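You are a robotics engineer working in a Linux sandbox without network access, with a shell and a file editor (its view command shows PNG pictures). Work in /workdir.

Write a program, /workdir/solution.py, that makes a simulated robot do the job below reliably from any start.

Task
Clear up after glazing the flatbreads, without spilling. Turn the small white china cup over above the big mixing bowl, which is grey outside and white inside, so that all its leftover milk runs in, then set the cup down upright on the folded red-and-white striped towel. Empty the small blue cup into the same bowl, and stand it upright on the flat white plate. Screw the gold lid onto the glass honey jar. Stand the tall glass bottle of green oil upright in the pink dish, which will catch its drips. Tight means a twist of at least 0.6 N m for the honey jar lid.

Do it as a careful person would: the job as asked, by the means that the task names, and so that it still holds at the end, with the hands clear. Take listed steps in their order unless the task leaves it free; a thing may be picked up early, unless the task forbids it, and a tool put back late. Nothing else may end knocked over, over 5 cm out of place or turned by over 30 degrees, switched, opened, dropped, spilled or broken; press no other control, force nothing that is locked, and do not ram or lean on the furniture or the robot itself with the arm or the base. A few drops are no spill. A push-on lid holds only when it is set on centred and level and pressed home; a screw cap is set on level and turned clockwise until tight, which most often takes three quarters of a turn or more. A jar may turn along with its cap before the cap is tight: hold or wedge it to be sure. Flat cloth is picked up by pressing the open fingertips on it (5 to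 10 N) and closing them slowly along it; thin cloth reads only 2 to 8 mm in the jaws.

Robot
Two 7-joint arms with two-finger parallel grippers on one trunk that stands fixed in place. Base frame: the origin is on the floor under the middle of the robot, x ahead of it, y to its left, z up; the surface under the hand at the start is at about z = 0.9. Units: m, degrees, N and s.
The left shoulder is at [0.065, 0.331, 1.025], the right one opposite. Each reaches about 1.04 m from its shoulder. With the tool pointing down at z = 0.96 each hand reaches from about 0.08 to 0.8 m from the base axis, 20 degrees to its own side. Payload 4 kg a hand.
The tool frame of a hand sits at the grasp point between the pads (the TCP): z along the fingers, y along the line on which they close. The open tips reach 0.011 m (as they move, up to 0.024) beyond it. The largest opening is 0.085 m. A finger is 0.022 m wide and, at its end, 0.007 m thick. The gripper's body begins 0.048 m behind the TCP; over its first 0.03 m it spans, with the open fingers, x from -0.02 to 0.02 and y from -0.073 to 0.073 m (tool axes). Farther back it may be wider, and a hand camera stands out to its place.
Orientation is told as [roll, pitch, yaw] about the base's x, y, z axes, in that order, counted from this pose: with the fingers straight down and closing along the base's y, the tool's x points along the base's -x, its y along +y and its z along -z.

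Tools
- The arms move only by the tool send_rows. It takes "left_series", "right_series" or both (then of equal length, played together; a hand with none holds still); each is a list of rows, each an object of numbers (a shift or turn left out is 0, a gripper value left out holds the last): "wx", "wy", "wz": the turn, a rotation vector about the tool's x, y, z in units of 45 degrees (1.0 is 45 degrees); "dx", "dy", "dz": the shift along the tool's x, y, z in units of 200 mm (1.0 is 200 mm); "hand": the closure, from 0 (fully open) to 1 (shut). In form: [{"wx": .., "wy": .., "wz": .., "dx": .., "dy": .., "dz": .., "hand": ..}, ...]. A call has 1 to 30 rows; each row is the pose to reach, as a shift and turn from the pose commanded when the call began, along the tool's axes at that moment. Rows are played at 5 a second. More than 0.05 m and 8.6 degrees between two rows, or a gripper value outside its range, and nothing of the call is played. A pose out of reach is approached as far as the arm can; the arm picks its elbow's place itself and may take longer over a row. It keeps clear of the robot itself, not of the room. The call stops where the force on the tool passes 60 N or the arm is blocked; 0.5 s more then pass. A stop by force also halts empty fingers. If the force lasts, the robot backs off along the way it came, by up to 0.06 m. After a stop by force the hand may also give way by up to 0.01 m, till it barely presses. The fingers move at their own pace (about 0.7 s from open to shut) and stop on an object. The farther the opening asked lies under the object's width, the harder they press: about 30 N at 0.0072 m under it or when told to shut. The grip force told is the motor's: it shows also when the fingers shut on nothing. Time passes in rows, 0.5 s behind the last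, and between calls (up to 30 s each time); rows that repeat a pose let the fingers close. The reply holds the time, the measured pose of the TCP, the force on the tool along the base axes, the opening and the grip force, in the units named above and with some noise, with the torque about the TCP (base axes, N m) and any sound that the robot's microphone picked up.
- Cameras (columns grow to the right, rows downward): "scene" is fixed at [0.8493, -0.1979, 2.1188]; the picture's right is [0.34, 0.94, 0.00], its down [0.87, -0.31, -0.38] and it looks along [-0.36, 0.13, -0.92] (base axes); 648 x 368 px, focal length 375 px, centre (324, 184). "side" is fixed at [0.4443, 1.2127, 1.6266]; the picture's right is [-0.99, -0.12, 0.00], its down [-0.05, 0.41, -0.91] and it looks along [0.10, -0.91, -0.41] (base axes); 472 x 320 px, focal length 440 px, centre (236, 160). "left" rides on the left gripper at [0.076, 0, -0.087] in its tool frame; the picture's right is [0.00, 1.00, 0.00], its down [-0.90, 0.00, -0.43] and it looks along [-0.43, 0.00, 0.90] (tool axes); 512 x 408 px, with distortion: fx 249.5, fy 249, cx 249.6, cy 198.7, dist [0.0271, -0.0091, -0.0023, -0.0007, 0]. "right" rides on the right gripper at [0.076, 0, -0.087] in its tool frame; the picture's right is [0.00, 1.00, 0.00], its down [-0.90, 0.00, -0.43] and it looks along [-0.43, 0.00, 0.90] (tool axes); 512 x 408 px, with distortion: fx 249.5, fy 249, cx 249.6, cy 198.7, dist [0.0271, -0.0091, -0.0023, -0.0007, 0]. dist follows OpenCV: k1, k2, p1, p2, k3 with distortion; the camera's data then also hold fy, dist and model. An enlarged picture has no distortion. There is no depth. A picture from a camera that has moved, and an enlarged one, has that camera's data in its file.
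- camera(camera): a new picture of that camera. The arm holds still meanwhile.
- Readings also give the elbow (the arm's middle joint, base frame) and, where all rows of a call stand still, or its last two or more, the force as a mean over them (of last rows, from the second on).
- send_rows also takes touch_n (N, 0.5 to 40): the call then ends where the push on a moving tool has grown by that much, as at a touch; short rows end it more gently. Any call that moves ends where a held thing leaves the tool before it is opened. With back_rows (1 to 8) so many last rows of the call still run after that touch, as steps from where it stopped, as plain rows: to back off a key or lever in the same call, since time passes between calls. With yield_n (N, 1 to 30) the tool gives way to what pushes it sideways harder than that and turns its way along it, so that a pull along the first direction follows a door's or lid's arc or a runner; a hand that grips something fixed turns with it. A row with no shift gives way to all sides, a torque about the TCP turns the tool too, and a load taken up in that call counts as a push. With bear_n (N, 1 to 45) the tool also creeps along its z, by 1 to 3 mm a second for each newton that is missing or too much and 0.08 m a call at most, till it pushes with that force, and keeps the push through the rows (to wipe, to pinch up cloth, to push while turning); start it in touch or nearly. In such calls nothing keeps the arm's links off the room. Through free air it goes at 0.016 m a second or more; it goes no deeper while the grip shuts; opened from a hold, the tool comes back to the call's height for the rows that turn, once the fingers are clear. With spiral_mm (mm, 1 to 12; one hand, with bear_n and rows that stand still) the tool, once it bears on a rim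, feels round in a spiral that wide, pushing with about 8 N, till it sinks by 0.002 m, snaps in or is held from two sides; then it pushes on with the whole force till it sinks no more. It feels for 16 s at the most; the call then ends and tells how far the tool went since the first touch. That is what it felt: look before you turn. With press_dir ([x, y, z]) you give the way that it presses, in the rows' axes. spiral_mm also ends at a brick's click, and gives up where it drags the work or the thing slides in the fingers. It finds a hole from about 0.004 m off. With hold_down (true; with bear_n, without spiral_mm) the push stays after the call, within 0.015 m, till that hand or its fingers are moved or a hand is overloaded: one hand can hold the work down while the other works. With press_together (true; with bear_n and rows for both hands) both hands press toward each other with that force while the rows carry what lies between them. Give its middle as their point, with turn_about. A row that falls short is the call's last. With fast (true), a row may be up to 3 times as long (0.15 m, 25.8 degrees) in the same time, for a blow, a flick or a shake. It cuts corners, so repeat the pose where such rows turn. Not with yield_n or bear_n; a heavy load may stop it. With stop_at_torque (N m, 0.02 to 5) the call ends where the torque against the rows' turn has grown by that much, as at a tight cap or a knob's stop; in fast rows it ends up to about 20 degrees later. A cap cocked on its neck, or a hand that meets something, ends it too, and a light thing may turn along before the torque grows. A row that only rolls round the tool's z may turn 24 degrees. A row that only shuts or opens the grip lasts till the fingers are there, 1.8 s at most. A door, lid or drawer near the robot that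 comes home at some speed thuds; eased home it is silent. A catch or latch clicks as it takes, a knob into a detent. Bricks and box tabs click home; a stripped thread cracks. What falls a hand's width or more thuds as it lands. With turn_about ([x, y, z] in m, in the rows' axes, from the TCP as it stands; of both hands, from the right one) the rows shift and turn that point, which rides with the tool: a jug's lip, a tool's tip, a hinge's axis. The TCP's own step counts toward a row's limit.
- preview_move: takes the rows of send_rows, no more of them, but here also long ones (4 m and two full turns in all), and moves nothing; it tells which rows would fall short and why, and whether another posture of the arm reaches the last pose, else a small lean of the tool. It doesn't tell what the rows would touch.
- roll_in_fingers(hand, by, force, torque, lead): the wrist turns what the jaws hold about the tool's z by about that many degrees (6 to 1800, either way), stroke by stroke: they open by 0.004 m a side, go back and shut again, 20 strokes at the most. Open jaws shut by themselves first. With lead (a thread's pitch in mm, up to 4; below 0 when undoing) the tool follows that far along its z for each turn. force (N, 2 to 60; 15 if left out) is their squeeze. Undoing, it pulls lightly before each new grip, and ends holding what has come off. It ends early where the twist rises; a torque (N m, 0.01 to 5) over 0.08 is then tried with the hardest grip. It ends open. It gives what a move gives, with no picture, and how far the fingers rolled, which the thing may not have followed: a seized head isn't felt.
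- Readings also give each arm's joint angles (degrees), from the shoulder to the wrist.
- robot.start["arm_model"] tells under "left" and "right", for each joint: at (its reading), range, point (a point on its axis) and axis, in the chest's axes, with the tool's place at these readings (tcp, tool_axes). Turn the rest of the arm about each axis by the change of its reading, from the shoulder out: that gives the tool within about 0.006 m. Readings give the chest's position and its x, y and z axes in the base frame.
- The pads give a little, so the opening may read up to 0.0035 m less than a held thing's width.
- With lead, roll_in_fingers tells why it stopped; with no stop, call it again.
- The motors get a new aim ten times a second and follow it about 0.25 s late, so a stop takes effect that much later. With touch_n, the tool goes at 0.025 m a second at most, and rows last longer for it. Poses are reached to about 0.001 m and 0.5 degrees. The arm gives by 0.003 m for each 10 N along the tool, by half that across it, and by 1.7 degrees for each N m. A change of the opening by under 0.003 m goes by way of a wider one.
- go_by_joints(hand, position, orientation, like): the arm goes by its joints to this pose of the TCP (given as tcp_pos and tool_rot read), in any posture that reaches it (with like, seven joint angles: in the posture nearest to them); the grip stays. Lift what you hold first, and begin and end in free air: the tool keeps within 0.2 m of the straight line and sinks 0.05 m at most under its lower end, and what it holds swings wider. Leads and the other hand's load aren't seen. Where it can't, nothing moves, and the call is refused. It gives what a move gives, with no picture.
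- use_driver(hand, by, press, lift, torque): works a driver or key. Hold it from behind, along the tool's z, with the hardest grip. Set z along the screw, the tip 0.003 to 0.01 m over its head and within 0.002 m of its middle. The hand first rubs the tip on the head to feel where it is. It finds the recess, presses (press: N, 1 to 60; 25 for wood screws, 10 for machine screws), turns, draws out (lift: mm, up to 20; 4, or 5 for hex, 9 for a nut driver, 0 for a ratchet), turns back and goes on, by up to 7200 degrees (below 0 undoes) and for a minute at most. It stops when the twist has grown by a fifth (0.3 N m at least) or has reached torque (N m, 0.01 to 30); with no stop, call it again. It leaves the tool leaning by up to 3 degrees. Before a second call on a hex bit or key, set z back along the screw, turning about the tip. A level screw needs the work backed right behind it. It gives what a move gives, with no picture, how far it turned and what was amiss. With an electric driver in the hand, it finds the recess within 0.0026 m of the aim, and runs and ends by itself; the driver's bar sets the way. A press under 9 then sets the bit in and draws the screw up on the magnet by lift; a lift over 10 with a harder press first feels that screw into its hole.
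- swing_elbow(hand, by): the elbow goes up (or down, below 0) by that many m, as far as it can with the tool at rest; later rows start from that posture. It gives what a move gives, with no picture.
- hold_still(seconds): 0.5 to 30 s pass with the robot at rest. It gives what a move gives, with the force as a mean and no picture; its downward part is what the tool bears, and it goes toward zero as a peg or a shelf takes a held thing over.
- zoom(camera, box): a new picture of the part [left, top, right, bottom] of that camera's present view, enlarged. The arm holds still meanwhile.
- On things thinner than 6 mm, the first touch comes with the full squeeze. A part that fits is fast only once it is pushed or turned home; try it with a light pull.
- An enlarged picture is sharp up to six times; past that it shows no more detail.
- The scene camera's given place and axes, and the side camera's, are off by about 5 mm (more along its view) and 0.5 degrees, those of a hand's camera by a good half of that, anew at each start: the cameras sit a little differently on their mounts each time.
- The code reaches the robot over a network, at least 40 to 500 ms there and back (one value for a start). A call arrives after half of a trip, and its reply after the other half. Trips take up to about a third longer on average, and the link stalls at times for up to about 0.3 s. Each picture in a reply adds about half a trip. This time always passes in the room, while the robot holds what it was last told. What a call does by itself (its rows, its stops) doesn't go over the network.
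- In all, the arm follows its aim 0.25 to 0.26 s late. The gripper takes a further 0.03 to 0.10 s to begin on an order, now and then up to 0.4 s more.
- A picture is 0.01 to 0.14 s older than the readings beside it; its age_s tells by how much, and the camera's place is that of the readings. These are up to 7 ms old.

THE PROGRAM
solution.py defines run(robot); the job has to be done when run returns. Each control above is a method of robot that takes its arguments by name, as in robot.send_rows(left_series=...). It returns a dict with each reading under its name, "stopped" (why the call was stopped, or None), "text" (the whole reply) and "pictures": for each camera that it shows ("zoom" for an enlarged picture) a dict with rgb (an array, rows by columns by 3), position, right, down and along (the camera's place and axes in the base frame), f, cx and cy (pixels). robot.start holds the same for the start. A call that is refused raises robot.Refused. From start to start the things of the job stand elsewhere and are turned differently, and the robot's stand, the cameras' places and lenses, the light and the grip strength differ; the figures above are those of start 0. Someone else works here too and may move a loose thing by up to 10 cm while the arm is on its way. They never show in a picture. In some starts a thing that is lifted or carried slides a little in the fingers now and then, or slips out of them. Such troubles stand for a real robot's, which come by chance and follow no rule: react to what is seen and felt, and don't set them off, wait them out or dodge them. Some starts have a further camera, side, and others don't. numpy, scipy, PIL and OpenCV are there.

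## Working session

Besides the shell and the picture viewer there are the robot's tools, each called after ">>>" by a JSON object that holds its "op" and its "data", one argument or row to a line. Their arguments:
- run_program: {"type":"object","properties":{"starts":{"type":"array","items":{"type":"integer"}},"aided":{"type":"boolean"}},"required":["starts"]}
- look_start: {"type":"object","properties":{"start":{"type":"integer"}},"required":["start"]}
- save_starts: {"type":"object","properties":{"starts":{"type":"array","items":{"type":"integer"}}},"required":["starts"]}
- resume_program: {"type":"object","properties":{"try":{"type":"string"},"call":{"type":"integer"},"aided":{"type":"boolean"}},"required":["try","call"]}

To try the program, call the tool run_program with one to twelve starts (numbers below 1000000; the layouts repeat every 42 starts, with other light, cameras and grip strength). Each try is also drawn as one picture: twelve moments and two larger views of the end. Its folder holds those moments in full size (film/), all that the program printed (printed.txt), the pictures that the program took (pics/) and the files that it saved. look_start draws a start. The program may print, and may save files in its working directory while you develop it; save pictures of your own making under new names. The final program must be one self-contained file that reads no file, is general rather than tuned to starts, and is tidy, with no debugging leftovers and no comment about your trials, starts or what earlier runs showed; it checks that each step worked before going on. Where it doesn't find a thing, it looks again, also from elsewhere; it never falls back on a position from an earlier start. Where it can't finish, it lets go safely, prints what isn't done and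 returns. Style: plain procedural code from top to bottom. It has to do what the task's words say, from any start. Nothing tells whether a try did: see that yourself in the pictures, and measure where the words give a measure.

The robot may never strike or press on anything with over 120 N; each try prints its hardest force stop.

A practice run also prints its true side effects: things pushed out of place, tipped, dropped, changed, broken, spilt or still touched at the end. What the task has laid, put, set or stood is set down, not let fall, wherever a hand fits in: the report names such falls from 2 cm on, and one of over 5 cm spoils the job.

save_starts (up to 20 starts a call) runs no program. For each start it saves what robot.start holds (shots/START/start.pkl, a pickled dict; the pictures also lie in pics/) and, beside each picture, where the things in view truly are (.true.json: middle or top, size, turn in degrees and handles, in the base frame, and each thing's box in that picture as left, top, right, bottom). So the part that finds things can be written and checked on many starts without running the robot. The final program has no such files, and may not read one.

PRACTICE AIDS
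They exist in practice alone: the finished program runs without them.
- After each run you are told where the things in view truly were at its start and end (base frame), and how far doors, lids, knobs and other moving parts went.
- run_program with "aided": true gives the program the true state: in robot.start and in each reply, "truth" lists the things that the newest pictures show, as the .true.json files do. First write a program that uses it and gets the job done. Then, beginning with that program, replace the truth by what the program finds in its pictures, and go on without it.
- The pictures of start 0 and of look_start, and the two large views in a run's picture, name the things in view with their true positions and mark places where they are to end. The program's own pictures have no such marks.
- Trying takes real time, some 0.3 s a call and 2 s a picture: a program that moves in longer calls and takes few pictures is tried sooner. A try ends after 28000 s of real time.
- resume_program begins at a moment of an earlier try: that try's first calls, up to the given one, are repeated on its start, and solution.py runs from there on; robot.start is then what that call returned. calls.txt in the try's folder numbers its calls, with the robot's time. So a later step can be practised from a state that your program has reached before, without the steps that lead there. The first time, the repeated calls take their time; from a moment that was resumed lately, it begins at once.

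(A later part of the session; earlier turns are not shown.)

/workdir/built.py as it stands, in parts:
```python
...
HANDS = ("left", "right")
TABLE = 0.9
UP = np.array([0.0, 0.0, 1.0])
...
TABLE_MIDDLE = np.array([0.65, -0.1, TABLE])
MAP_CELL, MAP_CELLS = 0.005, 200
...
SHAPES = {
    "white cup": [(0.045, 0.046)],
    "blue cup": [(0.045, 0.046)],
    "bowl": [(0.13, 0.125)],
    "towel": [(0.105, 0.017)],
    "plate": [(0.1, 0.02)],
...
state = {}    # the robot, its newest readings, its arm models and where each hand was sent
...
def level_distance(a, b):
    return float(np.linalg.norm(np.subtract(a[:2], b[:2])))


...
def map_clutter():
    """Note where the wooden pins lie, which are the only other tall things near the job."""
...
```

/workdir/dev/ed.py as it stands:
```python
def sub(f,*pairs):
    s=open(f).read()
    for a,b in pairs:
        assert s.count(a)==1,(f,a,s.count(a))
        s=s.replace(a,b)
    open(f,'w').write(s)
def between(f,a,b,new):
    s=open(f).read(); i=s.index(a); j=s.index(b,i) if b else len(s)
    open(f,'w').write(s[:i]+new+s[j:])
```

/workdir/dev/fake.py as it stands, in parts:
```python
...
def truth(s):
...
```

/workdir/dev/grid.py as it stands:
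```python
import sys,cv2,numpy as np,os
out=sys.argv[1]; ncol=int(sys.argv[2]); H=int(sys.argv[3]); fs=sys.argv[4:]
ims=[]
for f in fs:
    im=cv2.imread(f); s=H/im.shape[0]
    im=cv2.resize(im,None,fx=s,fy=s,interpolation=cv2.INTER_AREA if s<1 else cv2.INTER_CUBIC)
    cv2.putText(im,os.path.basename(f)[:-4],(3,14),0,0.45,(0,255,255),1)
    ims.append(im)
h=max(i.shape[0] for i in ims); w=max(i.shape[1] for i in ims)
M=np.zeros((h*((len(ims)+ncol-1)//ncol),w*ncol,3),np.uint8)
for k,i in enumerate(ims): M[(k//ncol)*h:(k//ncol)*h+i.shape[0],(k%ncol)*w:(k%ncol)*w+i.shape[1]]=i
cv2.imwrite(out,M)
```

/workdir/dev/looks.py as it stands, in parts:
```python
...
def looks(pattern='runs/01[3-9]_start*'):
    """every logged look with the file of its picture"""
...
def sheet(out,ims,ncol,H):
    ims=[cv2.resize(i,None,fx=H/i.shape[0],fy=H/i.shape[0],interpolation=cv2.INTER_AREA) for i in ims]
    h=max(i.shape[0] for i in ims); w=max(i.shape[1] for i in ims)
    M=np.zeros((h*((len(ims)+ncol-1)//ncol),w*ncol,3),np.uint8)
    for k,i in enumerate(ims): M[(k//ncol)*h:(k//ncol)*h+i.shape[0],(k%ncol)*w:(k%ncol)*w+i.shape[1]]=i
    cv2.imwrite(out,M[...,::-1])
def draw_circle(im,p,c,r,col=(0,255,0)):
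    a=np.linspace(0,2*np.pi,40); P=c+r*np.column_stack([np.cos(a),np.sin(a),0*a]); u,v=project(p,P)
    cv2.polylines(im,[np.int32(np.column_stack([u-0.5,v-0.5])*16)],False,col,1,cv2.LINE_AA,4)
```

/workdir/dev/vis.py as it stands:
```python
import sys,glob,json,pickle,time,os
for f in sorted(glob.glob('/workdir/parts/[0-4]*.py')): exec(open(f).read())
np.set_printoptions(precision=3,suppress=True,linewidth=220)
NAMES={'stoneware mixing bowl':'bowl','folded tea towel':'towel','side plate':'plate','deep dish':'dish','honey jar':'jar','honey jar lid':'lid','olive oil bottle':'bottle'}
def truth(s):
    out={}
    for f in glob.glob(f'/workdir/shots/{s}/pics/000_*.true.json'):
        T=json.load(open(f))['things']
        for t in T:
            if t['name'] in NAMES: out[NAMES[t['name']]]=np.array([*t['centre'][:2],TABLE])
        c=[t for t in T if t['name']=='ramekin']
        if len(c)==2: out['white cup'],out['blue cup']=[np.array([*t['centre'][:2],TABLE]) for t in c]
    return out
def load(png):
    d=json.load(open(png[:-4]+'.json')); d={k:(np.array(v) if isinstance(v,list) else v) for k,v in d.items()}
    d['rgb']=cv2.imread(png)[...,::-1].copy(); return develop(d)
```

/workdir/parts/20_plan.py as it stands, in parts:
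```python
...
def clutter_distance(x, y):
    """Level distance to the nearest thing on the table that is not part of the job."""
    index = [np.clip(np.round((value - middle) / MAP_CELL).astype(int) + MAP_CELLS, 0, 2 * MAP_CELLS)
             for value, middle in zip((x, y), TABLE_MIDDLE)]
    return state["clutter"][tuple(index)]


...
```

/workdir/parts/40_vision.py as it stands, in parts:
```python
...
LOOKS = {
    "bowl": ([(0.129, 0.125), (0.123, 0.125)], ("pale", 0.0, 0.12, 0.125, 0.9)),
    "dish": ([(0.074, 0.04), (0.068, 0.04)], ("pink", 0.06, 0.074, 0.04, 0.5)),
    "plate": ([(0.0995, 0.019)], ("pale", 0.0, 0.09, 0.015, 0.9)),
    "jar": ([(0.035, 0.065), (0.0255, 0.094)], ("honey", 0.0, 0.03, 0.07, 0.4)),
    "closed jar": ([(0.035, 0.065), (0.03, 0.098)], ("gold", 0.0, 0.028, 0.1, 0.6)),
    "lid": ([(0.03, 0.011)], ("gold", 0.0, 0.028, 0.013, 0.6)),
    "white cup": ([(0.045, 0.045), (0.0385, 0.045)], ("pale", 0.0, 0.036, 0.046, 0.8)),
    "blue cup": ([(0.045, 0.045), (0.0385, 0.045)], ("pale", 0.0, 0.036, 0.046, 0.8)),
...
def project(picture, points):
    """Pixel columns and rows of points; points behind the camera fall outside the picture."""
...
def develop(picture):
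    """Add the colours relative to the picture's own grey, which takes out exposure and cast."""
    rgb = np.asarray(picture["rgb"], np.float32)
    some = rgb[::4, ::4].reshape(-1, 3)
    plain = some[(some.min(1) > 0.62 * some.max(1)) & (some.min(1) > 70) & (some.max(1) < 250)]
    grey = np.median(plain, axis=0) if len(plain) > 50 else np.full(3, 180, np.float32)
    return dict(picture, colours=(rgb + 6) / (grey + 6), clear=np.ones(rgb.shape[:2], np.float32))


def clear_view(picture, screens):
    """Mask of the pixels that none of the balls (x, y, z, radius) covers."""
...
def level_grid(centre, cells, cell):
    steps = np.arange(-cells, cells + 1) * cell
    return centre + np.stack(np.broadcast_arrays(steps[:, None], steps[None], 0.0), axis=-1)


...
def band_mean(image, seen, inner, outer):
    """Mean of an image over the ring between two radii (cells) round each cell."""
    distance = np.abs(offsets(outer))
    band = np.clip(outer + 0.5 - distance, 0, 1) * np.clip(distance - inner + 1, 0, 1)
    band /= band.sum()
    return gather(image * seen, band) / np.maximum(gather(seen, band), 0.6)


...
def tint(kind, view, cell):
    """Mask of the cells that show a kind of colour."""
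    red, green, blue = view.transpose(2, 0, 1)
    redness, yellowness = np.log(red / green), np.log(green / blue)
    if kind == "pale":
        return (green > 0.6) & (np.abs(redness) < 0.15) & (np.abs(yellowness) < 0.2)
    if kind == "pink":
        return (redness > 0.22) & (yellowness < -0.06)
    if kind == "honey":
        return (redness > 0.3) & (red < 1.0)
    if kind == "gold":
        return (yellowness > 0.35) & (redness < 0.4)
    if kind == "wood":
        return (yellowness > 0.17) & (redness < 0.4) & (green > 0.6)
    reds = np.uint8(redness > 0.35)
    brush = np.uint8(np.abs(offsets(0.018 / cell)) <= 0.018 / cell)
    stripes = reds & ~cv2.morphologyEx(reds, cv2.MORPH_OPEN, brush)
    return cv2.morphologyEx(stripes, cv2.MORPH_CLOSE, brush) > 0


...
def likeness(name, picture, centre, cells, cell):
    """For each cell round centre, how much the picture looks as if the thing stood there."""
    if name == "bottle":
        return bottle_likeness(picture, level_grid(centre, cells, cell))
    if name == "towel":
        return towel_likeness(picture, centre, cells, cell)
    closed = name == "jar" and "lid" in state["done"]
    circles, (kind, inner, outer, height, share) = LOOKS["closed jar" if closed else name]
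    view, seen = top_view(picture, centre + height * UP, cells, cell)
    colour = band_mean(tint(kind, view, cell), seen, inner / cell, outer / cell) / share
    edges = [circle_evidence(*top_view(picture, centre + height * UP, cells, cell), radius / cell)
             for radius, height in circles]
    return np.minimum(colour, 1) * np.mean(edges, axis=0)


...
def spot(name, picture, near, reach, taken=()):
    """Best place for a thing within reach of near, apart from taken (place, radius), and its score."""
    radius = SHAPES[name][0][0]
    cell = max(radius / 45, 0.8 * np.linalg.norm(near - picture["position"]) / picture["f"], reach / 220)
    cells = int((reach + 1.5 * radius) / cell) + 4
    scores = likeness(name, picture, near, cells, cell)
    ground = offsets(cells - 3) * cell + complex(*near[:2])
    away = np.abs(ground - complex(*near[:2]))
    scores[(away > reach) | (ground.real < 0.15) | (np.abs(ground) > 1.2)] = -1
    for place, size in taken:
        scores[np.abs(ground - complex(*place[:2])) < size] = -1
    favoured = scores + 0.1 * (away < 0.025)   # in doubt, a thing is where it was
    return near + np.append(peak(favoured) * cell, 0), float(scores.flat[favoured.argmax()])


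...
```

>>> {"op": "save_starts", "data": {
  "starts": [5080,5081,5082,5083,5084,5085,5086,5087,5088,5089,5090,5091,5092,5093,5094,5095,5096,5097,5098,5099]
}}

```text
shots/5080: start.pkl, pics/000_scene.true.json, pics/000_right.true.json, pics/000_left.true.json, pics/000_side.true.json
shots/5081: start.pkl, pics/000_scene.true.json, pics/000_right.true.json, pics/000_left.true.json, pics/000_side.true.json
shots/5082: start.pkl, pics/000_scene.true.json, pics/000_right.true.json, pics/000_left.true.json, pics/000_side.true.json
shots/5083: start.pkl, pics/000_scene.true.json, pics/000_right.true.json, pics/000_left.true.json, pics/000_side.true.json
shots/5084: start.pkl, pics/000_scene.true.json, pics/000_right.true.json, pics/000_left.true.json, pics/000_side.true.json
shots/5085: start.pkl, pics/000_scene.true.json, pics/000_right.true.json, pics/000_left.true.json, pics/000_side.true.json
shots/5086: start.pkl, pics/000_scene.true.json, pics/000_right.true.json, pics/000_left.true.json, pics/000_side.true.json
shots/5087: start.pkl, pics/000_scene.true.json, pics/000_right.true.json, pics/000_left.true.json, pics/000_side.true.json
shots/5088: start.pkl, pics/000_scene.true.json, pics/000_right.true.json, pics/000_left.true.json, pics/000_side.true.json
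shots/5089: start.pkl, pics/000_scene.true.json, pics/000_right.true.json, pics/000_left.true.json, pics/000_side.true.json
shots/5090: start.pkl, pics/000_scene.true.json, pics/000_right.true.json, pics/000_left.true.json, pics/000_side.true.json
shots/5091: start.pkl, pics/000_scene.true.json, pics/000_right.true.json, pics/000_left.true.json, pics/000_side.true.json
shots/5092: start.pkl, pics/000_scene.true.json, pics/000_right.true.json, pics/000_left.true.json, pics/000_side.true.json
shots/5093: start.pkl, pics/000_scene.true.json, pics/000_right.true.json, pics/000_left.true.json, pics/000_side.true.json
shots/5094: start.pkl, pics/000_scene.true.json, pics/000_right.true.json, pics/000_left.true.json, pics/000_side.true.json
shots/5095: start.pkl, pics/000_scene.true.json, pics/000_right.true.json, pics/000_left.true.json, pics/000_side.true.json
shots/5096: start.pkl, pics/000_scene.true.json, pics/000_right.true.json, pics/000_left.true.json, pics/000_side.true.json
shots/5097: start.pkl, pics/000_scene.true.json, pics/000_right.true.json, pics/000_left.true.json, pics/000_side.true.json
shots/5098: start.pkl, pics/000_scene.true.json, pics/000_right.true.json, pics/000_left.true.json, pics/000_side.true.json
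shots/5099: start.pkl, pics/000_scene.true.json, pics/000_right.true.json, pics/000_left.true.json, pics/000_side.true.json
```

```bash
cd /workdir; cat > dev/t_expo.py <<'EOF'
import glob,cv2,numpy as np,collections,os
D=collections.defaultdict(list)
for run in glob.glob('runs/01[4-9]_start*')+glob.glob('shots/*'):
    for cam in('left','right','scene'):
        for f in sorted(glob.glob(run+f'/pics/*_{cam}.png'))[:1]:
            full=cv2.imread(f)[...,::-1].astype(np.float32); im=full[::4,::4].reshape(-1,3)
            b=np.percentile(im.mean(1),75); s=im[(im.mean(1)>0.5*b)&(im.max(1)<250)]
            g=np.median(s/s[:,1:2].clip(1),axis=0); gray=full.mean(2)
            hp=gray-cv2.GaussianBlur(gray,(0,0),1.0); lp=cv2.GaussianBlur(gray,(0,0),1.0)-cv2.GaussianBlur(gray,(0,0),3.0)
            D[cam=='scene'].append(dict(b=b,sat=(im.max(1)>=250).mean(),rg=g[0],bg=g[2],noise=np.median(np.abs(hp))/b*100,sharp=np.percentile(np.abs(hp),99.5)/np.percentile(np.abs(lp),99.5),f=f.split('/')[1]+cam[0]))
for k,v in D.items():
    print('scene' if k else 'hand',len(v))
    for q in('b','sat','rg','bg','noise','sharp'):
        w=sorted(v,key=lambda x:x[q]); print('  ',q,'med %.2f'%w[len(w)//2][q],'| low',*['%s:%.2f'%(x['f'],x[q]) for x in w[:5]],'| high',*['%s:%.2f'%(x['f'],x[q]) for x in w[-5:]])
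EOF
python3 dev/t_expo.py
```

```text
hand 372
   b med 198.33 | low 016_start141r:49.67 016_start140l:147.33 5034l:158.67 5092l:160.00 5069r:160.33 | high 22l:240.67 43l:241.33 27r:244.33 7l:253.00 5023r:253.67
   sat med 0.06 | low 016_start132r:0.00 016_start128l:0.00 014_start114r:0.00 014_start89r:0.00 014_start106r:0.00 | high 11r:0.35 22l:0.36 18l:0.37 7l:0.44 5023r:0.50
   rg med 1.09 | low 5096r:0.95 37l:0.98 5029r:0.99 16l:0.99 016_start135r:1.01 | high 016_start141r:1.19 5041r:1.19 1r:1.21 18l:1.30 11r:1.31
   bg med 0.92 | low 18l:0.80 11r:0.82 5045l:0.82 5041r:0.83 18r:0.84 | high 37l:0.99 016_start140l:0.99 16l:0.99 5096r:1.00 5025r:1.00
   noise med 0.27 | low 17l:0.20 5067l:0.20 5016l:0.20 43l:0.21 014_start124l:0.21 | high 34l:0.35 5001r:0.35 5022r:0.35 5092l:0.35 016_start141r:0.95
   sharp med 0.60 | low 014_start92r:0.37 5067r:0.37 15r:0.37 016_start130l:0.37 5054r:0.37 | high 5045r:1.00 5052r:1.01 33l:1.01 5034r:1.01 5035r:1.06
scene 186
   b med 190.67 | low 56s:152.33 014_start117s:157.00 5009s:163.33 5057s:165.00 5021s:166.00 | high 016_start127s:223.67 015_start96s:225.67 014_start96s:225.67 32s:231.67 5063s:236.33
   sat med 0.06 | low 5067s:0.00 5027s:0.00 45s:0.00 5088s:0.00 016_start133s:0.00 | high 5068s:0.24 32s:0.27 5063s:0.27 015_start96s:0.28 014_start96s:0.28
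   rg med 1.10 | low 014_start84s:0.99 5028s:1.01 5095s:1.02 5044s:1.03 5025s:1.03 | high 58s:1.17 5s:1.19 5058s:1.19 3s:1.23 5040s:1.24
   bg med 0.92 | low 3s:0.82 014_start117s:0.85 5040s:0.85 5s:0.85 5068s:0.86 | high 5056s:0.98 5028s:0.98 016_start127s:0.99 5025s:0.99 5011s:1.00
   noise med 0.37 | low 5081s:0.28 5050s:0.29 014_start96s:0.29 015_start96s:0.29 5063s:0.30 | high 52s:0.46 014_start117s:0.46 8s:0.47 5057s:0.47 5015s:0.50
   sharp med 1.13 | low 5019s:0.71 45s:0.73 016_start140s:0.73 38s:0.74 0s:0.74 | high 5024s:1.61 5089s:1.62 52s:1.63 26s:1.66 33s:1.68
```

```bash
cd /workdir; python3 dev/grid.py v/a.png 3 330 runs/016_start141/pics/000_right.png shots/5023/pics/000_right.png shots/7/pics/000_left.png shots/5063/pics/000_scene.png shots/5040/pics/000_scene.png >/dev/null; python3 -c "
import cv2;i=cv2.imread('/workdir/v/a.png');print(i.shape);cv2.imwrite('/workdir/v/a.png',cv2.resize(i,None,fx=1400/i.shape[1],fy=1400/i.shape[1],interpolation=cv2.INTER_AREA))"
```

```text
(660, 1743, 3)
```

View /workdir/v/a.png

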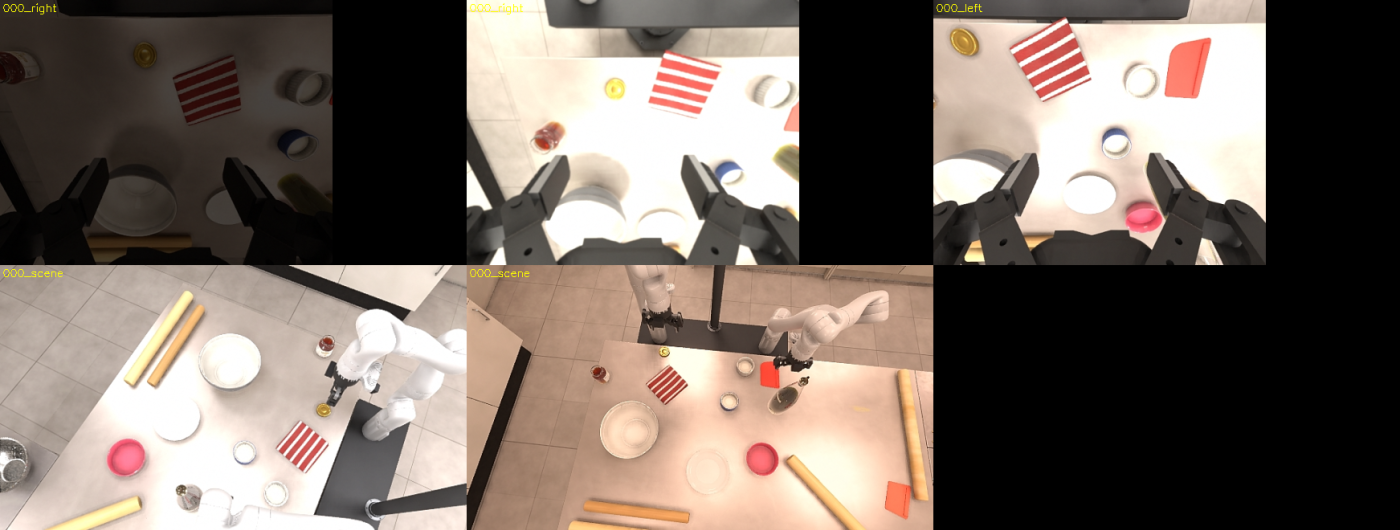

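```bash
cd /workdir; cat > dev/t_robust.py <<'EOF'
exec(open('/workdir/dev/looks.py').read())
import collections
state['done']=set()
L=[d for d in looks('runs/014_start*') if d['kind']=='spot' and d['score']>0.45 and d['cam']!='scene' and level_distance(d['place'],d['true'])<0.04 and not(d['name']=='jar' and d['s']==114)]
cnt=collections.Counter(); M=[]
for d in L:
    k=(d['s'],d['name'],'scene' in d['cam']); cnt[k]+=1
    if cnt[k]<=(1 if k[2] else 2): M.append(d)
rng=np.random.default_rng(0)
V={'same':(1,1,1),'dark':(0.27,0.26,0.25),'bright':(1.25,1.25,1.25),'warm':(1.25,1.1,1.0),'cold':(0.85,1,1.1)}
for v in sys.argv[1].split(','):
    R=collections.defaultdict(list)
    for d in M:
        p=load(d['file']); p['rgb']=np.uint8(np.clip(p['rgb']*np.array(V[v])+(rng.normal(0,0.8,p['rgb'].shape) if v=='dark' else 0)+0.5,0,255)); p=develop(p); p['clear']=clear_view(p,np.array(d['screens']))
        pl,sc=spot(d['name'],p,d['near'],d['reach'],[(np.array(t[:3]),t[3]) for t in d['taken']])
        R[(d['name'].split()[-1],'S' if 'scene' in d['cam'] else 'H')].append((sc,level_distance(pl,d['place'])*1000))
    print(v,' | '.join('%s%s %.2f/%.2f%s%s'%(*k,min(a for a,b in r),np.median([a for a,b in r]),' lost%d/%d'%(n,len(r)) if (n:=sum(a<0.45 for a,b in r)) else '',' WRONG%d'%n if (n:=sum(a>0.45 and b>12 for a,b in r)) else '') for k,r in sorted(R.items())),flush=True)
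EOF
export OMP_NUM_THREADS=1; (python3 dev/t_robust.py same,dark > /tmp/r0 2>&1 & python3 dev/t_robust.py bright,warm,cold > /tmp/r1 2>&1; wait); cat /tmp/r0 /tmp/r1
cat > /tmp/e2.py <<'EOF'
exec(open('/workdir/dev/ed.py').read())
P='/workdir/parts/'
sub(P+'40_vision.py',
('''    plain = some[(some.min(1) > 0.62 * some.max(1)) & (some.min(1) > 70) & (some.max(1) < 250)]
    grey = np.median(plain, axis=0) if len(plain) > 50 else np.full(3, 180, np.float32)
    return dict(picture, colours=(rgb + 6) / (grey + 6), clear=np.ones(rgb.shape[:2], np.float32))
''','''    bright = np.percentile(some.mean(1), 75) + 1
    plain = some[(some.min(1) > 0.55 * some.max(1)) & (some.min(1) > 0.36 * bright) & (some.max(1) < 250)]
    grey = np.median(plain, axis=0) if len(plain) > 50 else np.full(3, bright)
    colours = np.float32((rgb + 0.03 * bright) / (grey + 0.03 * bright))
    return dict(picture, colours=colours, clear=np.ones(rgb.shape[:2], np.float32))
'''),
('''(green > 0.6) & (np.abs(redness) < 0.15) & (np.abs(yellowness) < 0.2)''','''(green > 0.6) & (redness < 0.15) & (yellowness < 0.2)'''))
EOF
python3 /tmp/e2.py; echo NEW; (python3 dev/t_robust.py same,dark > /tmp/r0 2>&1 & python3 dev/t_robust.py bright,warm,cold > /tmp/r1 2>&1; wait); cat /tmp/r0 /tmp/r1
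```

```text
same bottleH 0.57/0.79 | bottleS 0.87/0.91 | bowlS 0.76/0.80 | cupH 0.71/0.82 | cupS 0.77/0.83 | dishH 0.78/0.85 | dishS 0.90/0.95 | jarH 0.69/0.83 | jarS 0.65/0.78 | lidH 0.80/0.90 | lidS 0.46/0.95 | plateH 0.63/0.77 | plateS 0.72/0.88 | towelH 0.52/0.53 | towelS 1.08/1.10
dark bottleH 0.56/0.78 | bottleS 0.86/0.90 | bowlS 0.00/0.00 lost12/12 | cupH -0.00/0.00 lost48/48 | cupS 0.00/0.00 lost24/24 | dishH 0.15/0.77 lost4/14 WRONG1 | dishS 0.70/0.94 | jarH 0.67/0.82 | jarS 0.63/0.77 | lidH 0.76/0.88 | lidS 0.61/0.94 | plateH 0.00/0.00 lost12/12 | plateS 0.00/0.00 lost12/12 | towelH 0.53/0.55 WRONG1 | towelS 1.09/1.11
bright bottleH 0.56/0.79 | bottleS 0.87/0.91 | bowlS 0.76/0.82 | cupH 0.57/0.80 | cupS 0.75/0.83 | dishH 0.76/0.84 | dishS 0.88/0.95 | jarH 0.66/0.82 | jarS 0.65/0.78 | lidH 0.78/0.90 | lidS 0.45/0.95 lost1/12 | plateH 0.35/0.62 lost2/12 | plateS 0.08/0.83 lost1/12 | towelH 0.52/0.53 | towelS 1.09/1.10
warm bottleH 0.57/0.79 | bottleS 0.87/0.91 | bowlS 0.45/0.82 | cupH 0.38/0.78 lost3/48 | cupS 0.18/0.79 lost1/24 | dishH 0.08/0.84 lost1/14 | dishS 0.11/0.94 lost1/12 | jarH 0.68/0.83 | jarS 0.65/0.78 | lidH 0.80/0.90 | lidS 0.46/0.95 | plateH 0.30/0.71 lost1/12 | plateS 0.00/0.21 lost9/12 | towelH 0.52/0.53 | towelS 1.08/1.10
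cold bottleH 0.57/0.79 | bottleS 0.87/0.91 | bowlS 0.76/0.80 | cupH 0.70/0.82 | cupS 0.77/0.83 | dishH 0.78/0.85 | dishS 0.90/0.95 | jarH 0.69/0.83 | jarS 0.65/0.78 | lidH 0.80/0.90 | lidS 0.46/0.95 | plateH 0.60/0.76 | plateS 0.71/0.88 | towelH 0.52/0.53 | towelS 1.08/1.10
NEW
same bottleH 0.57/0.79 | bottleS 0.87/0.91 | bowlS 0.76/0.80 | cupH 0.72/0.82 | cupS 0.77/0.83 | dishH 0.78/0.85 | dishS 0.90/0.95 | jarH 0.69/0.83 | jarS 0.65/0.78 | lidH 0.80/0.90 | lidS 0.47/0.95 | plateH 0.63/0.77 | plateS 0.71/0.88 | towelH 0.52/0.53 | towelS 1.08/1.10
dark bottleH 0.57/0.79 | bottleS 0.87/0.91 | bowlS 0.75/0.80 | cupH 0.69/0.81 | cupS 0.76/0.83 | dishH 0.78/0.85 | dishS 0.89/0.94 | jarH 0.68/0.82 | jarS 0.63/0.77 | lidH 0.77/0.88 | lidS 0.44/0.94 lost1/12 | plateH 0.63/0.77 | plateS 0.71/0.88 | towelH 0.52/0.53 | towelS 1.08/1.10
bright bottleH 0.56/0.79 | bottleS 0.87/0.91 | bowlS 0.76/0.83 | cupH 0.57/0.80 | cupS 0.75/0.83 | dishH 0.76/0.84 | dishS 0.88/0.95 | jarH 0.66/0.82 | jarS 0.65/0.78 | lidH 0.78/0.90 | lidS 0.45/0.95 lost1/12 | plateH 0.35/0.62 lost2/12 | plateS 0.53/0.85 | towelH 0.52/0.53 | towelS 1.08/1.10
warm bottleH 0.56/0.79 | bottleS 0.86/0.91 | bowlS 0.78/0.83 | cupH 0.71/0.81 | cupS 0.77/0.84 | dishH 0.77/0.84 | dishS 0.88/0.95 | jarH 0.68/0.83 | jarS 0.65/0.78 | lidH 0.80/0.90 | lidS 0.46/0.95 | plateH 0.59/0.75 | plateS 0.66/0.88 | towelH 0.52/0.53 | towelS 1.08/1.10
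cold bottleH 0.57/0.79 | bottleS 0.87/0.91 | bowlS 0.76/0.80 | cupH 0.70/0.82 | cupS 0.77/0.83 | dishH 0.78/0.85 | dishS 0.90/0.95 | jarH 0.69/0.83 | jarS 0.65/0.78 | lidH 0.80/0.90 | lidS 0.47/0.95 | plateH 0.60/0.76 | plateS 0.71/0.88 | towelH 0.52/0.53 | towelS 1.08/1.10
```

```bash
cd /workdir; python3 - <<'EOF'
exec(open('/workdir/dev/looks.py').read())
L=[d for d in looks('runs/014_start*') if d['name']=='lid' and d['cam']=='sceneZ' and level_distance(d['near'],d['true'])<d['reach']]
L.sort(key=lambda d:d['score']); ims=[]
for d in L[:6]:
    print(d['s'],d['n'],round(d['score'],2),d['reach'],round(level_distance(d['place'],d['true'])*1000))
    p=load(d['file']); c=clear_view(p,np.array(d['screens'])); im=(p['rgb']*(0.6+0.4*c[...,None])).astype(np.uint8); draw_circle(im,p,d['true']+0.013*UP,0.045); ims.append(im)
sheet('v/a.png',ims,3,300)
print(cv2.imread('v/a.png').shape)
EOF
```

```text
101 23 0.27 0.2 7
96 85 0.44 0.13 7
101 112 0.46 0.13 7
94 103 0.79 0.13 12
111 89 0.87 0.13 27
114 91 0.9 0.13 16
(600, 1584, 3)
```

View /workdir/v/a.png

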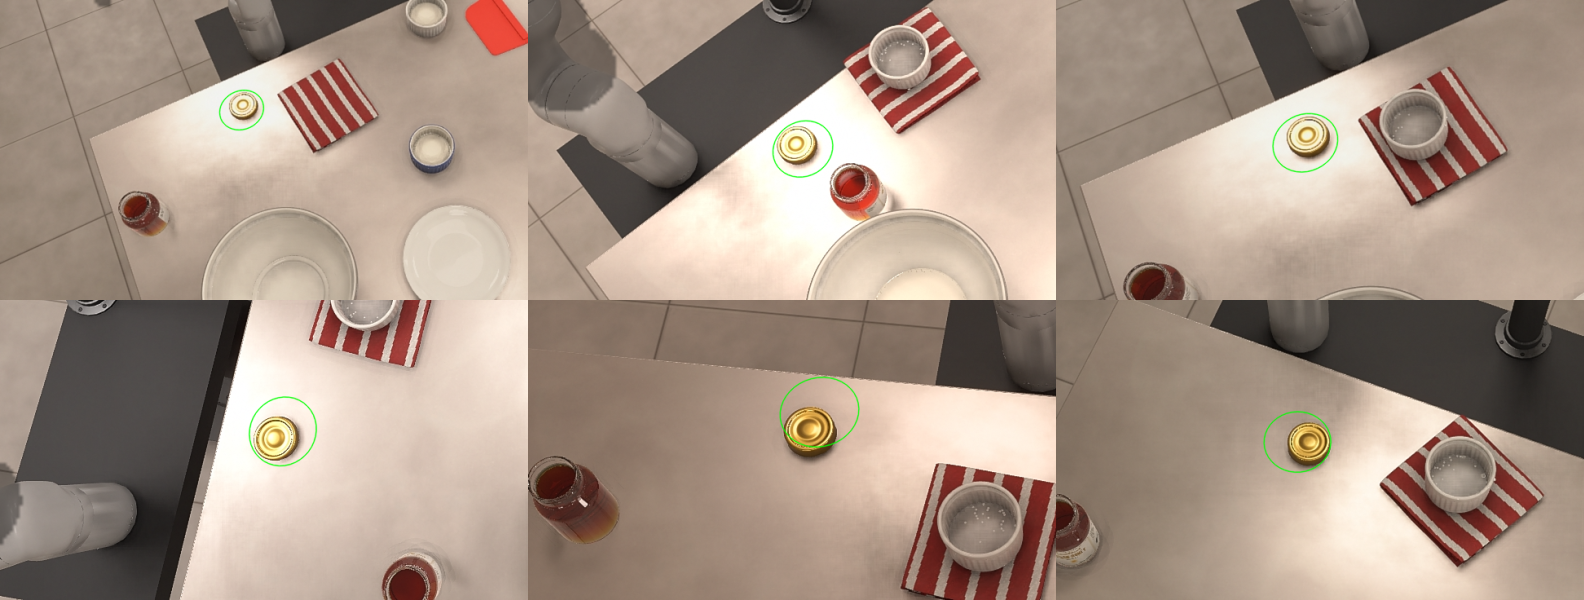

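```bash
cd /workdir; cat > dev/t_lid.py <<'EOF'
exec(open('/workdir/dev/looks.py').read())
state['done']=set()
L=[d for d in looks('runs/014_start*') if d['name']=='lid' and d['kind']=='spot' and d['cam']!='scene']
S=[]
for s in list(range(60))+list(range(5000,5100)):
    T=[t for t in json.load(open(f'shots/{s}/pics/000_scene.true.json'))['things'] if t['name']=='honey jar lid']
    if T: S.append((s,load(f'shots/{s}/pics/000_scene.png'),np.array([*T[0]['centre'][:2],TABLE])))
tint0=tint
V={'old':(0.35,0.028,0.6),'a':(0.35,0.031,0.3),'b':(0.25,0.031,0.4),'c':(0.25,0.031,0.25)}
for k in sys.argv[1].split(','):
    thr,rad,share=V[k]
    def tint(kind,view,cell):
        r,g,b=view.transpose(2,0,1); return (np.log(g/b)>thr)&(np.log(r/g)<0.4)
    LOOKS['lid']=([(0.03,0.011)],('gold',0.0,rad,0.013,share))
    good,bad=[],[]
    for d in L:
        p=load(d['file']); p['clear']=clear_view(p,np.array(d['screens']))
        pl,sc=spot('lid',p,d['near'],d['reach'],[(np.array(t[:3]),t[3]) for t in d['taken']])
        (good if level_distance(pl,d['true'])<0.035 else bad).append(round(sc,2))
    print(k,'zoom true',sorted(good)[:6],'false',sorted(bad)[-6:])
    R=[]
    for s,p,t in S:
        pl,sc=spot('lid',p,TABLE_MIDDLE,0.85); R.append((level_distance(pl,t)<0.04,round(sc,2),s))
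    print('   whole: first hit',sum(r[0] for r in R),'of',len(R),'missed',[r[1:] for r in R if not r[0]],flush=True)
EOF
export OMP_NUM_THREADS=1; (python3 dev/t_lid.py old,a > /tmp/r0 2>&1 & python3 dev/t_lid.py b,c > /tmp/r1 2>&1; wait); cat /tmp/r0 /tmp/r1
```

```text
old zoom true [0.27, 0.44, 0.47, 0.78, 0.8, 0.82] false [0.12, 0.12, 0.17, 0.18, 0.25, 0.42]
   whole: first hit 121 of 160 missed [(0.0, 0), (0.0, 7), (0.47, 9), (0.47, 10), (0.41, 13), (0.45, 17), (0.23, 20), (0.25, 28), (0.35, 34), (0.41, 43), (-0.0, 45), (0.27, 49), (0.48, 51), (0.33, 53), (0.65, 57), (0.0, 5002), (0.45, 5008), (0.37, 5016), (0.39, 5018), (0.51, 5019), (0.42, 5026), (0.42, 5031), (0.27, 5037), (0.5, 5041), (0.0, 5042), (0.39, 5043), (0.42, 5044), (-0.0, 5045), (0.47, 5052), (0.38, 5060), (0.52, 5061), (0.15, 5067), (0.3, 5071), (0.44, 5074), (0.32, 5076), (0.44, 5078), (0.46, 5079), (0.18, 5082), (0.71, 5085)]
a zoom true [0.45, 0.77, 0.79, 0.8, 0.82, 0.83] false [0.19, 0.21, 0.29, 0.31, 0.41, 0.42]
   whole: first hit 127 of 160 missed [(0.0, 0), (-0.0, 7), (0.48, 9), (0.47, 13), (0.45, 17), (0.42, 20), (0.79, 22), (0.44, 28), (0.5, 34), (0.42, 43), (0.0, 45), (0.35, 49), (0.48, 51), (0.47, 53), (0.65, 57), (0.1, 5002), (0.65, 5008), (0.38, 5016), (0.64, 5018), (0.56, 5019), (0.42, 5026), (0.43, 5031), (0.46, 5037), (0.5, 5041), (0.45, 5043), (0.46, 5044), (0.47, 5052), (0.5, 5060), (0.22, 5067), (0.45, 5071), (0.47, 5076), (0.31, 5082), (0.76, 5085)]
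b zoom true [0.46, 0.8, 0.81, 0.82, 0.83, 0.84] false [0.32, 0.38, 0.38, 0.41, 0.41, 0.42]
   whole: first hit 129 of 160 missed [(0.42, 0), (0.38, 7), (0.48, 9), (0.47, 13), (0.45, 17), (0.66, 20), (0.79, 22), (0.46, 28), (0.5, 34), (0.4, 45), (0.45, 49), (0.48, 51), (0.47, 53), (0.65, 57), (0.39, 5002), (0.65, 5008), (0.65, 5018), (0.77, 5019), (0.69, 5037), (0.5, 5041), (0.36, 5042), (0.37, 5045), (0.48, 5052), (0.45, 5058), (0.5, 5060), (0.43, 5067), (0.45, 5071), (0.55, 5073), (0.47, 5076), (0.45, 5082), (0.76, 5085)]
c zoom true [0.74, 0.8, 0.82, 0.83, 0.84, 0.87] false [0.38, 0.41, 0.41, 0.42, 0.44, 0.45]
   whole: first hit 138 of 160 missed [(0.42, 0), (0.48, 9), (0.47, 13), (0.45, 17), (0.79, 22), (0.46, 28), (0.5, 34), (0.46, 49), (0.48, 51), (0.65, 57), (0.39, 5002), (0.65, 5008), (0.65, 5018), (0.77, 5019), (0.5, 5041), (0.48, 5052), (0.45, 5058), (0.5, 5060), (0.44, 5067), (0.45, 5071), (0.47, 5076), (0.76, 5085)]
```

```bash
cd /workdir; python3 - <<'EOF'
exec(open('/workdir/dev/looks.py').read())
state['done']=set()
def tint(kind,view,cell):
    r,g,b=view.transpose(2,0,1); return (np.log(g/b)>0.27)&(np.log(r/g)<0.4)
LOOKS['lid']=([(0.03,0.011)],('gold',0.0,0.031,0.013,0.28))
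ims=[]
for s in list(range(60))+list(range(5000,5100)):
    p=load(f'shots/{s}/pics/000_scene.png'); W=truth(s)
    if 'lid' not in W: continue
    pl,sc=spot('lid',p,TABLE_MIDDLE,0.85,[(v,SHAPES[k][0][0]+0.015+0.02*(k=='lid')) for k,v in W.items() if 'cup' not in k])
    if sc>0.53:
        print(s,round(sc,2),pl.round(2),end='; '); u,v=map(int,project(p,pl)); im=np.pad(p['rgb'],((40,40),(40,40),(0,0)))[v:v+80,u:u+80]; ims.append(cv2.resize(im,(160,160)))
sheet('v/a.png',ims,8,160)
EOF
```

```text
14 0.77 [0.77 0.49 0.9 ]; 22 0.79 [0.8  0.46 0.9 ]; 46 0.54 [0.74 0.47 0.9 ]; 57 0.65 [ 1.04 -0.04  0.9 ]; 5006 0.6 [0.84 0.39 0.9 ]; 5008 0.65 [1.08 0.06 0.9 ]; 5013 0.57 [1.14 0.   0.9 ]; 5018 0.65 [ 1.05 -0.04  0.9 ]; 5019 0.77 [1.14 0.   0.9 ]; 5073 0.63 [1.01 0.01 0.9 ]; 5085 0.76 [ 1.02 -0.    0.9 ]; 
```

View /workdir/v/a.png

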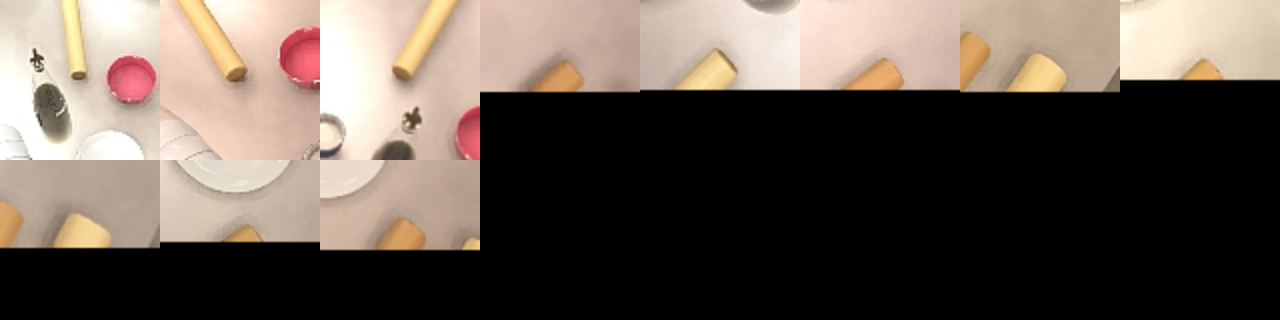

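```bash
cd /workdir; cat > /tmp/e3.py <<'EOF'
exec(open('/workdir/dev/ed.py').read())
P='/workdir/parts/'
sub(P+'40_vision.py',
('''("gold", 0.0, 0.028, 0.013, 0.6)''','''("gold", 0.0, 0.031, 0.013, 0.28)'''),
('''("gold", 0.0, 0.028, 0.1, 0.6)''','''("gold", 0.0, 0.028, 0.1, 0.4)'''),
('''(yellowness > 0.35) & (redness < 0.4)''','''(yellowness > 0.27) & (redness < 0.4)'''),
('''    colour = band_mean(tint(kind, view, cell), seen, inner / cell, outer / cell) / share
''','''    tinted = tint(kind, view, cell)
    colour = np.minimum(band_mean(tinted, seen, inner / cell, outer / cell) / share, 1)
    if name == "lid":   # unlike the end of a wooden pin, the lid shows with bare table all round
        doubt = band_mean(np.where(seen, tinted, 0.5), np.ones_like(seen), 0.04 / cell, 0.05 / cell)
        colour *= np.clip(1.1 - 3 * doubt, 0.3, 1)
'''),
('''    return np.minimum(colour, 1) * np.mean(edges, axis=0)''','''    return colour * np.mean(edges, axis=0)'''),
('''int((reach + 1.5 * radius) / cell)''','''int((reach + 1.7 * radius) / cell)'''))
EOF
python3 /tmp/e3.py; cat > dev/t_false.py <<'EOF'
exec(open('/workdir/dev/looks.py').read())
state['done']=set()
ORDER=['bottle','dish','bowl','towel','plate','jar','lid','white cup']
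S=[(s,load(f'shots/{s}/pics/000_scene.png'),truth(s)) for s in list(range(0,60,2))+list(range(5000,5100))]
for name in sys.argv[1].split(','):
    F,T=[],[]
    for s,p,W in S:
        if name not in W: continue
        tk=[(v,SHAPES[k][0][0]+0.5*SHAPES[name][0][0]) for k,v in W.items() if k in ORDER[:ORDER.index(name)]]+[(v,0.06) for k,v in W.items() if k==name or 'cup' in k and 'cup' in name]
        pl,sc=spot(name,p,TABLE_MIDDLE,0.85,tk); F.append((round(sc,2),s,[k for k,v in W.items() if level_distance(v,pl)<0.1] or pl[:2].round(2).tolist()))
        T.append(spot(name,p,W[name],0.04)[1])
    print(name,'true pct',np.percentile(T,[5,10,25,50]).round(2),'false',sorted(F,key=lambda f:-f[0])[:6],flush=True)
EOF
export OMP_NUM_THREADS=1; (timeout 560 python3 dev/t_false.py "lid,jar,white cup,towel" > /tmp/r0 2>&1 & timeout 560 python3 dev/t_false.py dish,bowl,plate,bottle > /tmp/r1 2>&1; wait); cat /tmp/r0 /tmp/r1; python3 dev/t_robust.py same,bright | tr '|' '\n' | grep -E "lid|jar"
```

```text
lid true pct [0.2  0.41 0.73 0.8 ] false [(0.77, 14, [0.77, 0.49]), (0.61, 22, [0.8, 0.46]), (0.46, 46, [0.74, 0.47]), (0.45, 16, [0.77, 0.31]), (0.42, 5010, [1.12, -0.4]), (0.39, 5066, [0.82, 0.47])]
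jar true pct [0.54 0.6  0.65 0.71] false [(0.28, 5055, [0.31, 0.35]), (0.27, 18, [0.38, 0.33]), (0.26, 5012, ['jar']), (0.26, 5027, ['jar']), (0.25, 5033, [0.51, -0.24]), (0.25, 5043, [0.3, 0.32])]
white cup true pct [0.6  0.63 0.67 0.71] false [(0.72, 5019, ['bottle']), (0.72, 5049, [0.28, -0.59]), (0.71, 5089, [0.22, -0.61]), (0.69, 54, [0.47, 0.5]), (0.67, 5094, [0.19, -0.56]), (0.66, 5013, [0.7, 0.42])]
towel true pct [0.84 0.87 0.9  0.97] false [(0.84, 5014, ['towel']), (0.84, 5022, ['towel']), (0.82, 5070, ['towel']), (0.81, 5013, ['towel']), (0.8, 24, ['towel']), (0.8, 5045, ['towel'])]
dish true pct [0.87 0.88 0.91 0.93] false [(0.81, 5033, ['dish']), (0.7, 5022, ['dish']), (0.69, 5085, ['dish']), (0.64, 5071, ['dish']), (0.62, 5042, ['dish']), (0.61, 14, ['dish'])]
bowl true pct [0.62 0.64 0.67 0.71] false [(0.61, 5012, ['bowl']), (0.6, 5020, ['bowl']), (0.6, 5034, ['bowl']), (0.58, 56, ['bowl']), (0.58, 5024, ['bowl']), (0.58, 5058, ['bowl'])]
plate true pct [0.64 0.67 0.73 0.79] false [(0.71, 5036, [0.27, -0.44]), (0.7, 50, [0.2, -0.63]), (0.7, 5058, [0.26, -0.42]), (0.67, 18, [0.3, -0.39]), (0.66, 5059, [0.34, -0.68]), (0.65, 8, [0.33, -0.75])]
bottle true pct [0.73 0.8  0.84 0.87] false [(0.65, 6, [0.19, 0.36]), (0.6, 5085, ['bottle']), (0.59, 14, ['jar']), (0.58, 5031, [0.26, 0.32]), (0.57, 5066, [0.17, 0.39]), (0.56, 5020, ['white cup'])]
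 jarH 0.69/0.83 
 jarS 0.65/0.78 
 lidH 0.66/0.78 
 lidS 0.91/0.95 
 jarH 0.66/0.82 
 jarS 0.65/0.78 
 lidH 0.66/0.77 
 lidS 0.87/0.95 
```

```bash
cd /workdir; cat > /tmp/e4.py <<'EOF'
exec(open('/workdir/dev/ed.py').read())
P='/workdir/parts/'
between(P+'40_vision.py','    tinted = tint(kind, view, cell)','    edges = [circle_evidence','''    colour = np.minimum(band_mean(tint(kind, view, cell), seen, inner / cell, outer / cell) / share, 1)
    if name == "lid":   # the end of a wooden pin looks much like it, above all at the picture's edge
        x, y, _ = level_grid(centre, cells, cell).transpose(2, 0, 1)
        colour *= (clutter_distance(x, y) > 0.01) * band_mean(seen, np.ones_like(seen), 0, 0.045 / cell) ** 2
''')
sub('/workdir/dev/t_false.py',("        if name not in W: continue\n","        if name not in W: continue\n        state['scene']=p; map_clutter()\n"))
sub('/workdir/dev/t_robust.py',("state['done']=set()","state['done']=set(); state['clutter']=np.ones((401,401))"))
EOF
python3 /tmp/e4.py; export OMP_NUM_THREADS=1; (python3 dev/t_false.py lid > /tmp/r0 2>&1 &  python3 dev/t_robust.py same,bright | tr '|' '\n' | grep -E "lid" > /tmp/r1; wait); cat /tmp/r0 /tmp/r1
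python3 - <<'EOF'
exec(open('/workdir/dev/looks.py').read())
R=[]
for s in list(range(60))+list(range(5000,5100)):
    state['scene']=load(f'shots/{s}/pics/000_scene.png'); W=truth(s); map_clutter()
    g={k:float(clutter_distance(*v[:2])-SHAPES[k][0][0]) for k,v in W.items()}; k=min(g,key=g.get)
    R.append((round(g[k],3),k,s,round((state['clutter']==0).sum()*MAP_CELL**2,2)))
print(sorted(R)[:14]); print(sorted(R,key=lambda r:-r[3])[:6]); print(sorted(R,key=lambda r:r[3])[:8])
EOF
```

```text
lid true pct [0.2  0.41 0.73 0.8 ] false [(0.57, 14, [0.76, 0.48]), (0.5, 5013, [1.04, -0.04]), (0.48, 20, [1.04, -0.04]), (0.45, 5037, [1.04, 0.01]), (0.45, 5041, [1.14, 0.05]), (0.45, 5062, [1.13, 0.05])]
 lidH 0.75/0.81 
 lidS 0.91/0.95 
 lidH 0.75/0.81 
 lidS 0.87/0.95 
[(-0.001, 'plate', 5056, np.float64(0.14)), (0.005, 'plate', 16, np.float64(0.15)), (0.013, 'dish', 5036, np.float64(0.11)), (0.015, 'plate', 5026, np.float64(0.1)), (0.015, 'plate', 5098, np.float64(0.11)), (0.017, 'bottle', 5073, np.float64(0.04)), (0.02, 'plate', 5068, np.float64(0.09)), (0.023, 'bottle', 5083, np.float64(0.09)), (0.023, 'plate', 5072, np.float64(0.09)), (0.023, 'plate', 5084, np.float64(0.08)), (0.025, 'plate', 25, np.float64(0.06)), (0.025, 'plate', 54, np.float64(0.11)), (0.025, 'plate', 58, np.float64(0.13)), (0.025, 'plate', 5010, np.float64(0.09))]
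[(0.005, 'plate', 16, np.float64(0.15)), (0.119, 'bottle', 17, np.float64(0.15)), (0.116, 'bottle', 5015, np.float64(0.15)), (0.122, 'bottle', 5057, np.float64(0.15)), (0.112, 'bottle', 5099, np.float64(0.15)), (0.135, 'bowl', 27, np.float64(0.14))]
[(0.081, 'bottle', 7, np.float64(0.03)), (0.052, 'bottle', 21, np.float64(0.03)), (0.093, 'dish', 31, np.float64(0.03)), (0.031, 'dish', 37, np.float64(0.03)), (0.078, 'dish', 57, np.float64(0.03)), (0.14, 'dish', 5002, np.float64(0.03)), (0.047, 'dish', 5022, np.float64(0.03)), (0.04, 'dish', 5042, np.float64(0.03))]
```

```bash
cd /workdir; python3 - <<'EOF'
exec(open('/workdir/dev/looks.py').read())
A=[d for d in looks('runs/014_start*') if 'cup' in d['name'] and d['cam'] in HANDS]
ims=[]
for s in (84,92,111):
    for d in [d for d in A if d['s']==s][:2]:
        p=load(d['file']); u,v=map(int,project(p,np.array([*d['place'][:2],d['near'][2]+0.03]))); im=np.pad(p['rgb'],((80,80),(80,80),(0,0)))[v:v+160,u:u+160]; ims.append(cv2.resize(im,(400,400),interpolation=cv2.INTER_CUBIC))
sheet('v/a.png',ims[0::2]+ims[1::2],3,400)
EOF
```

```text
(no output)
```

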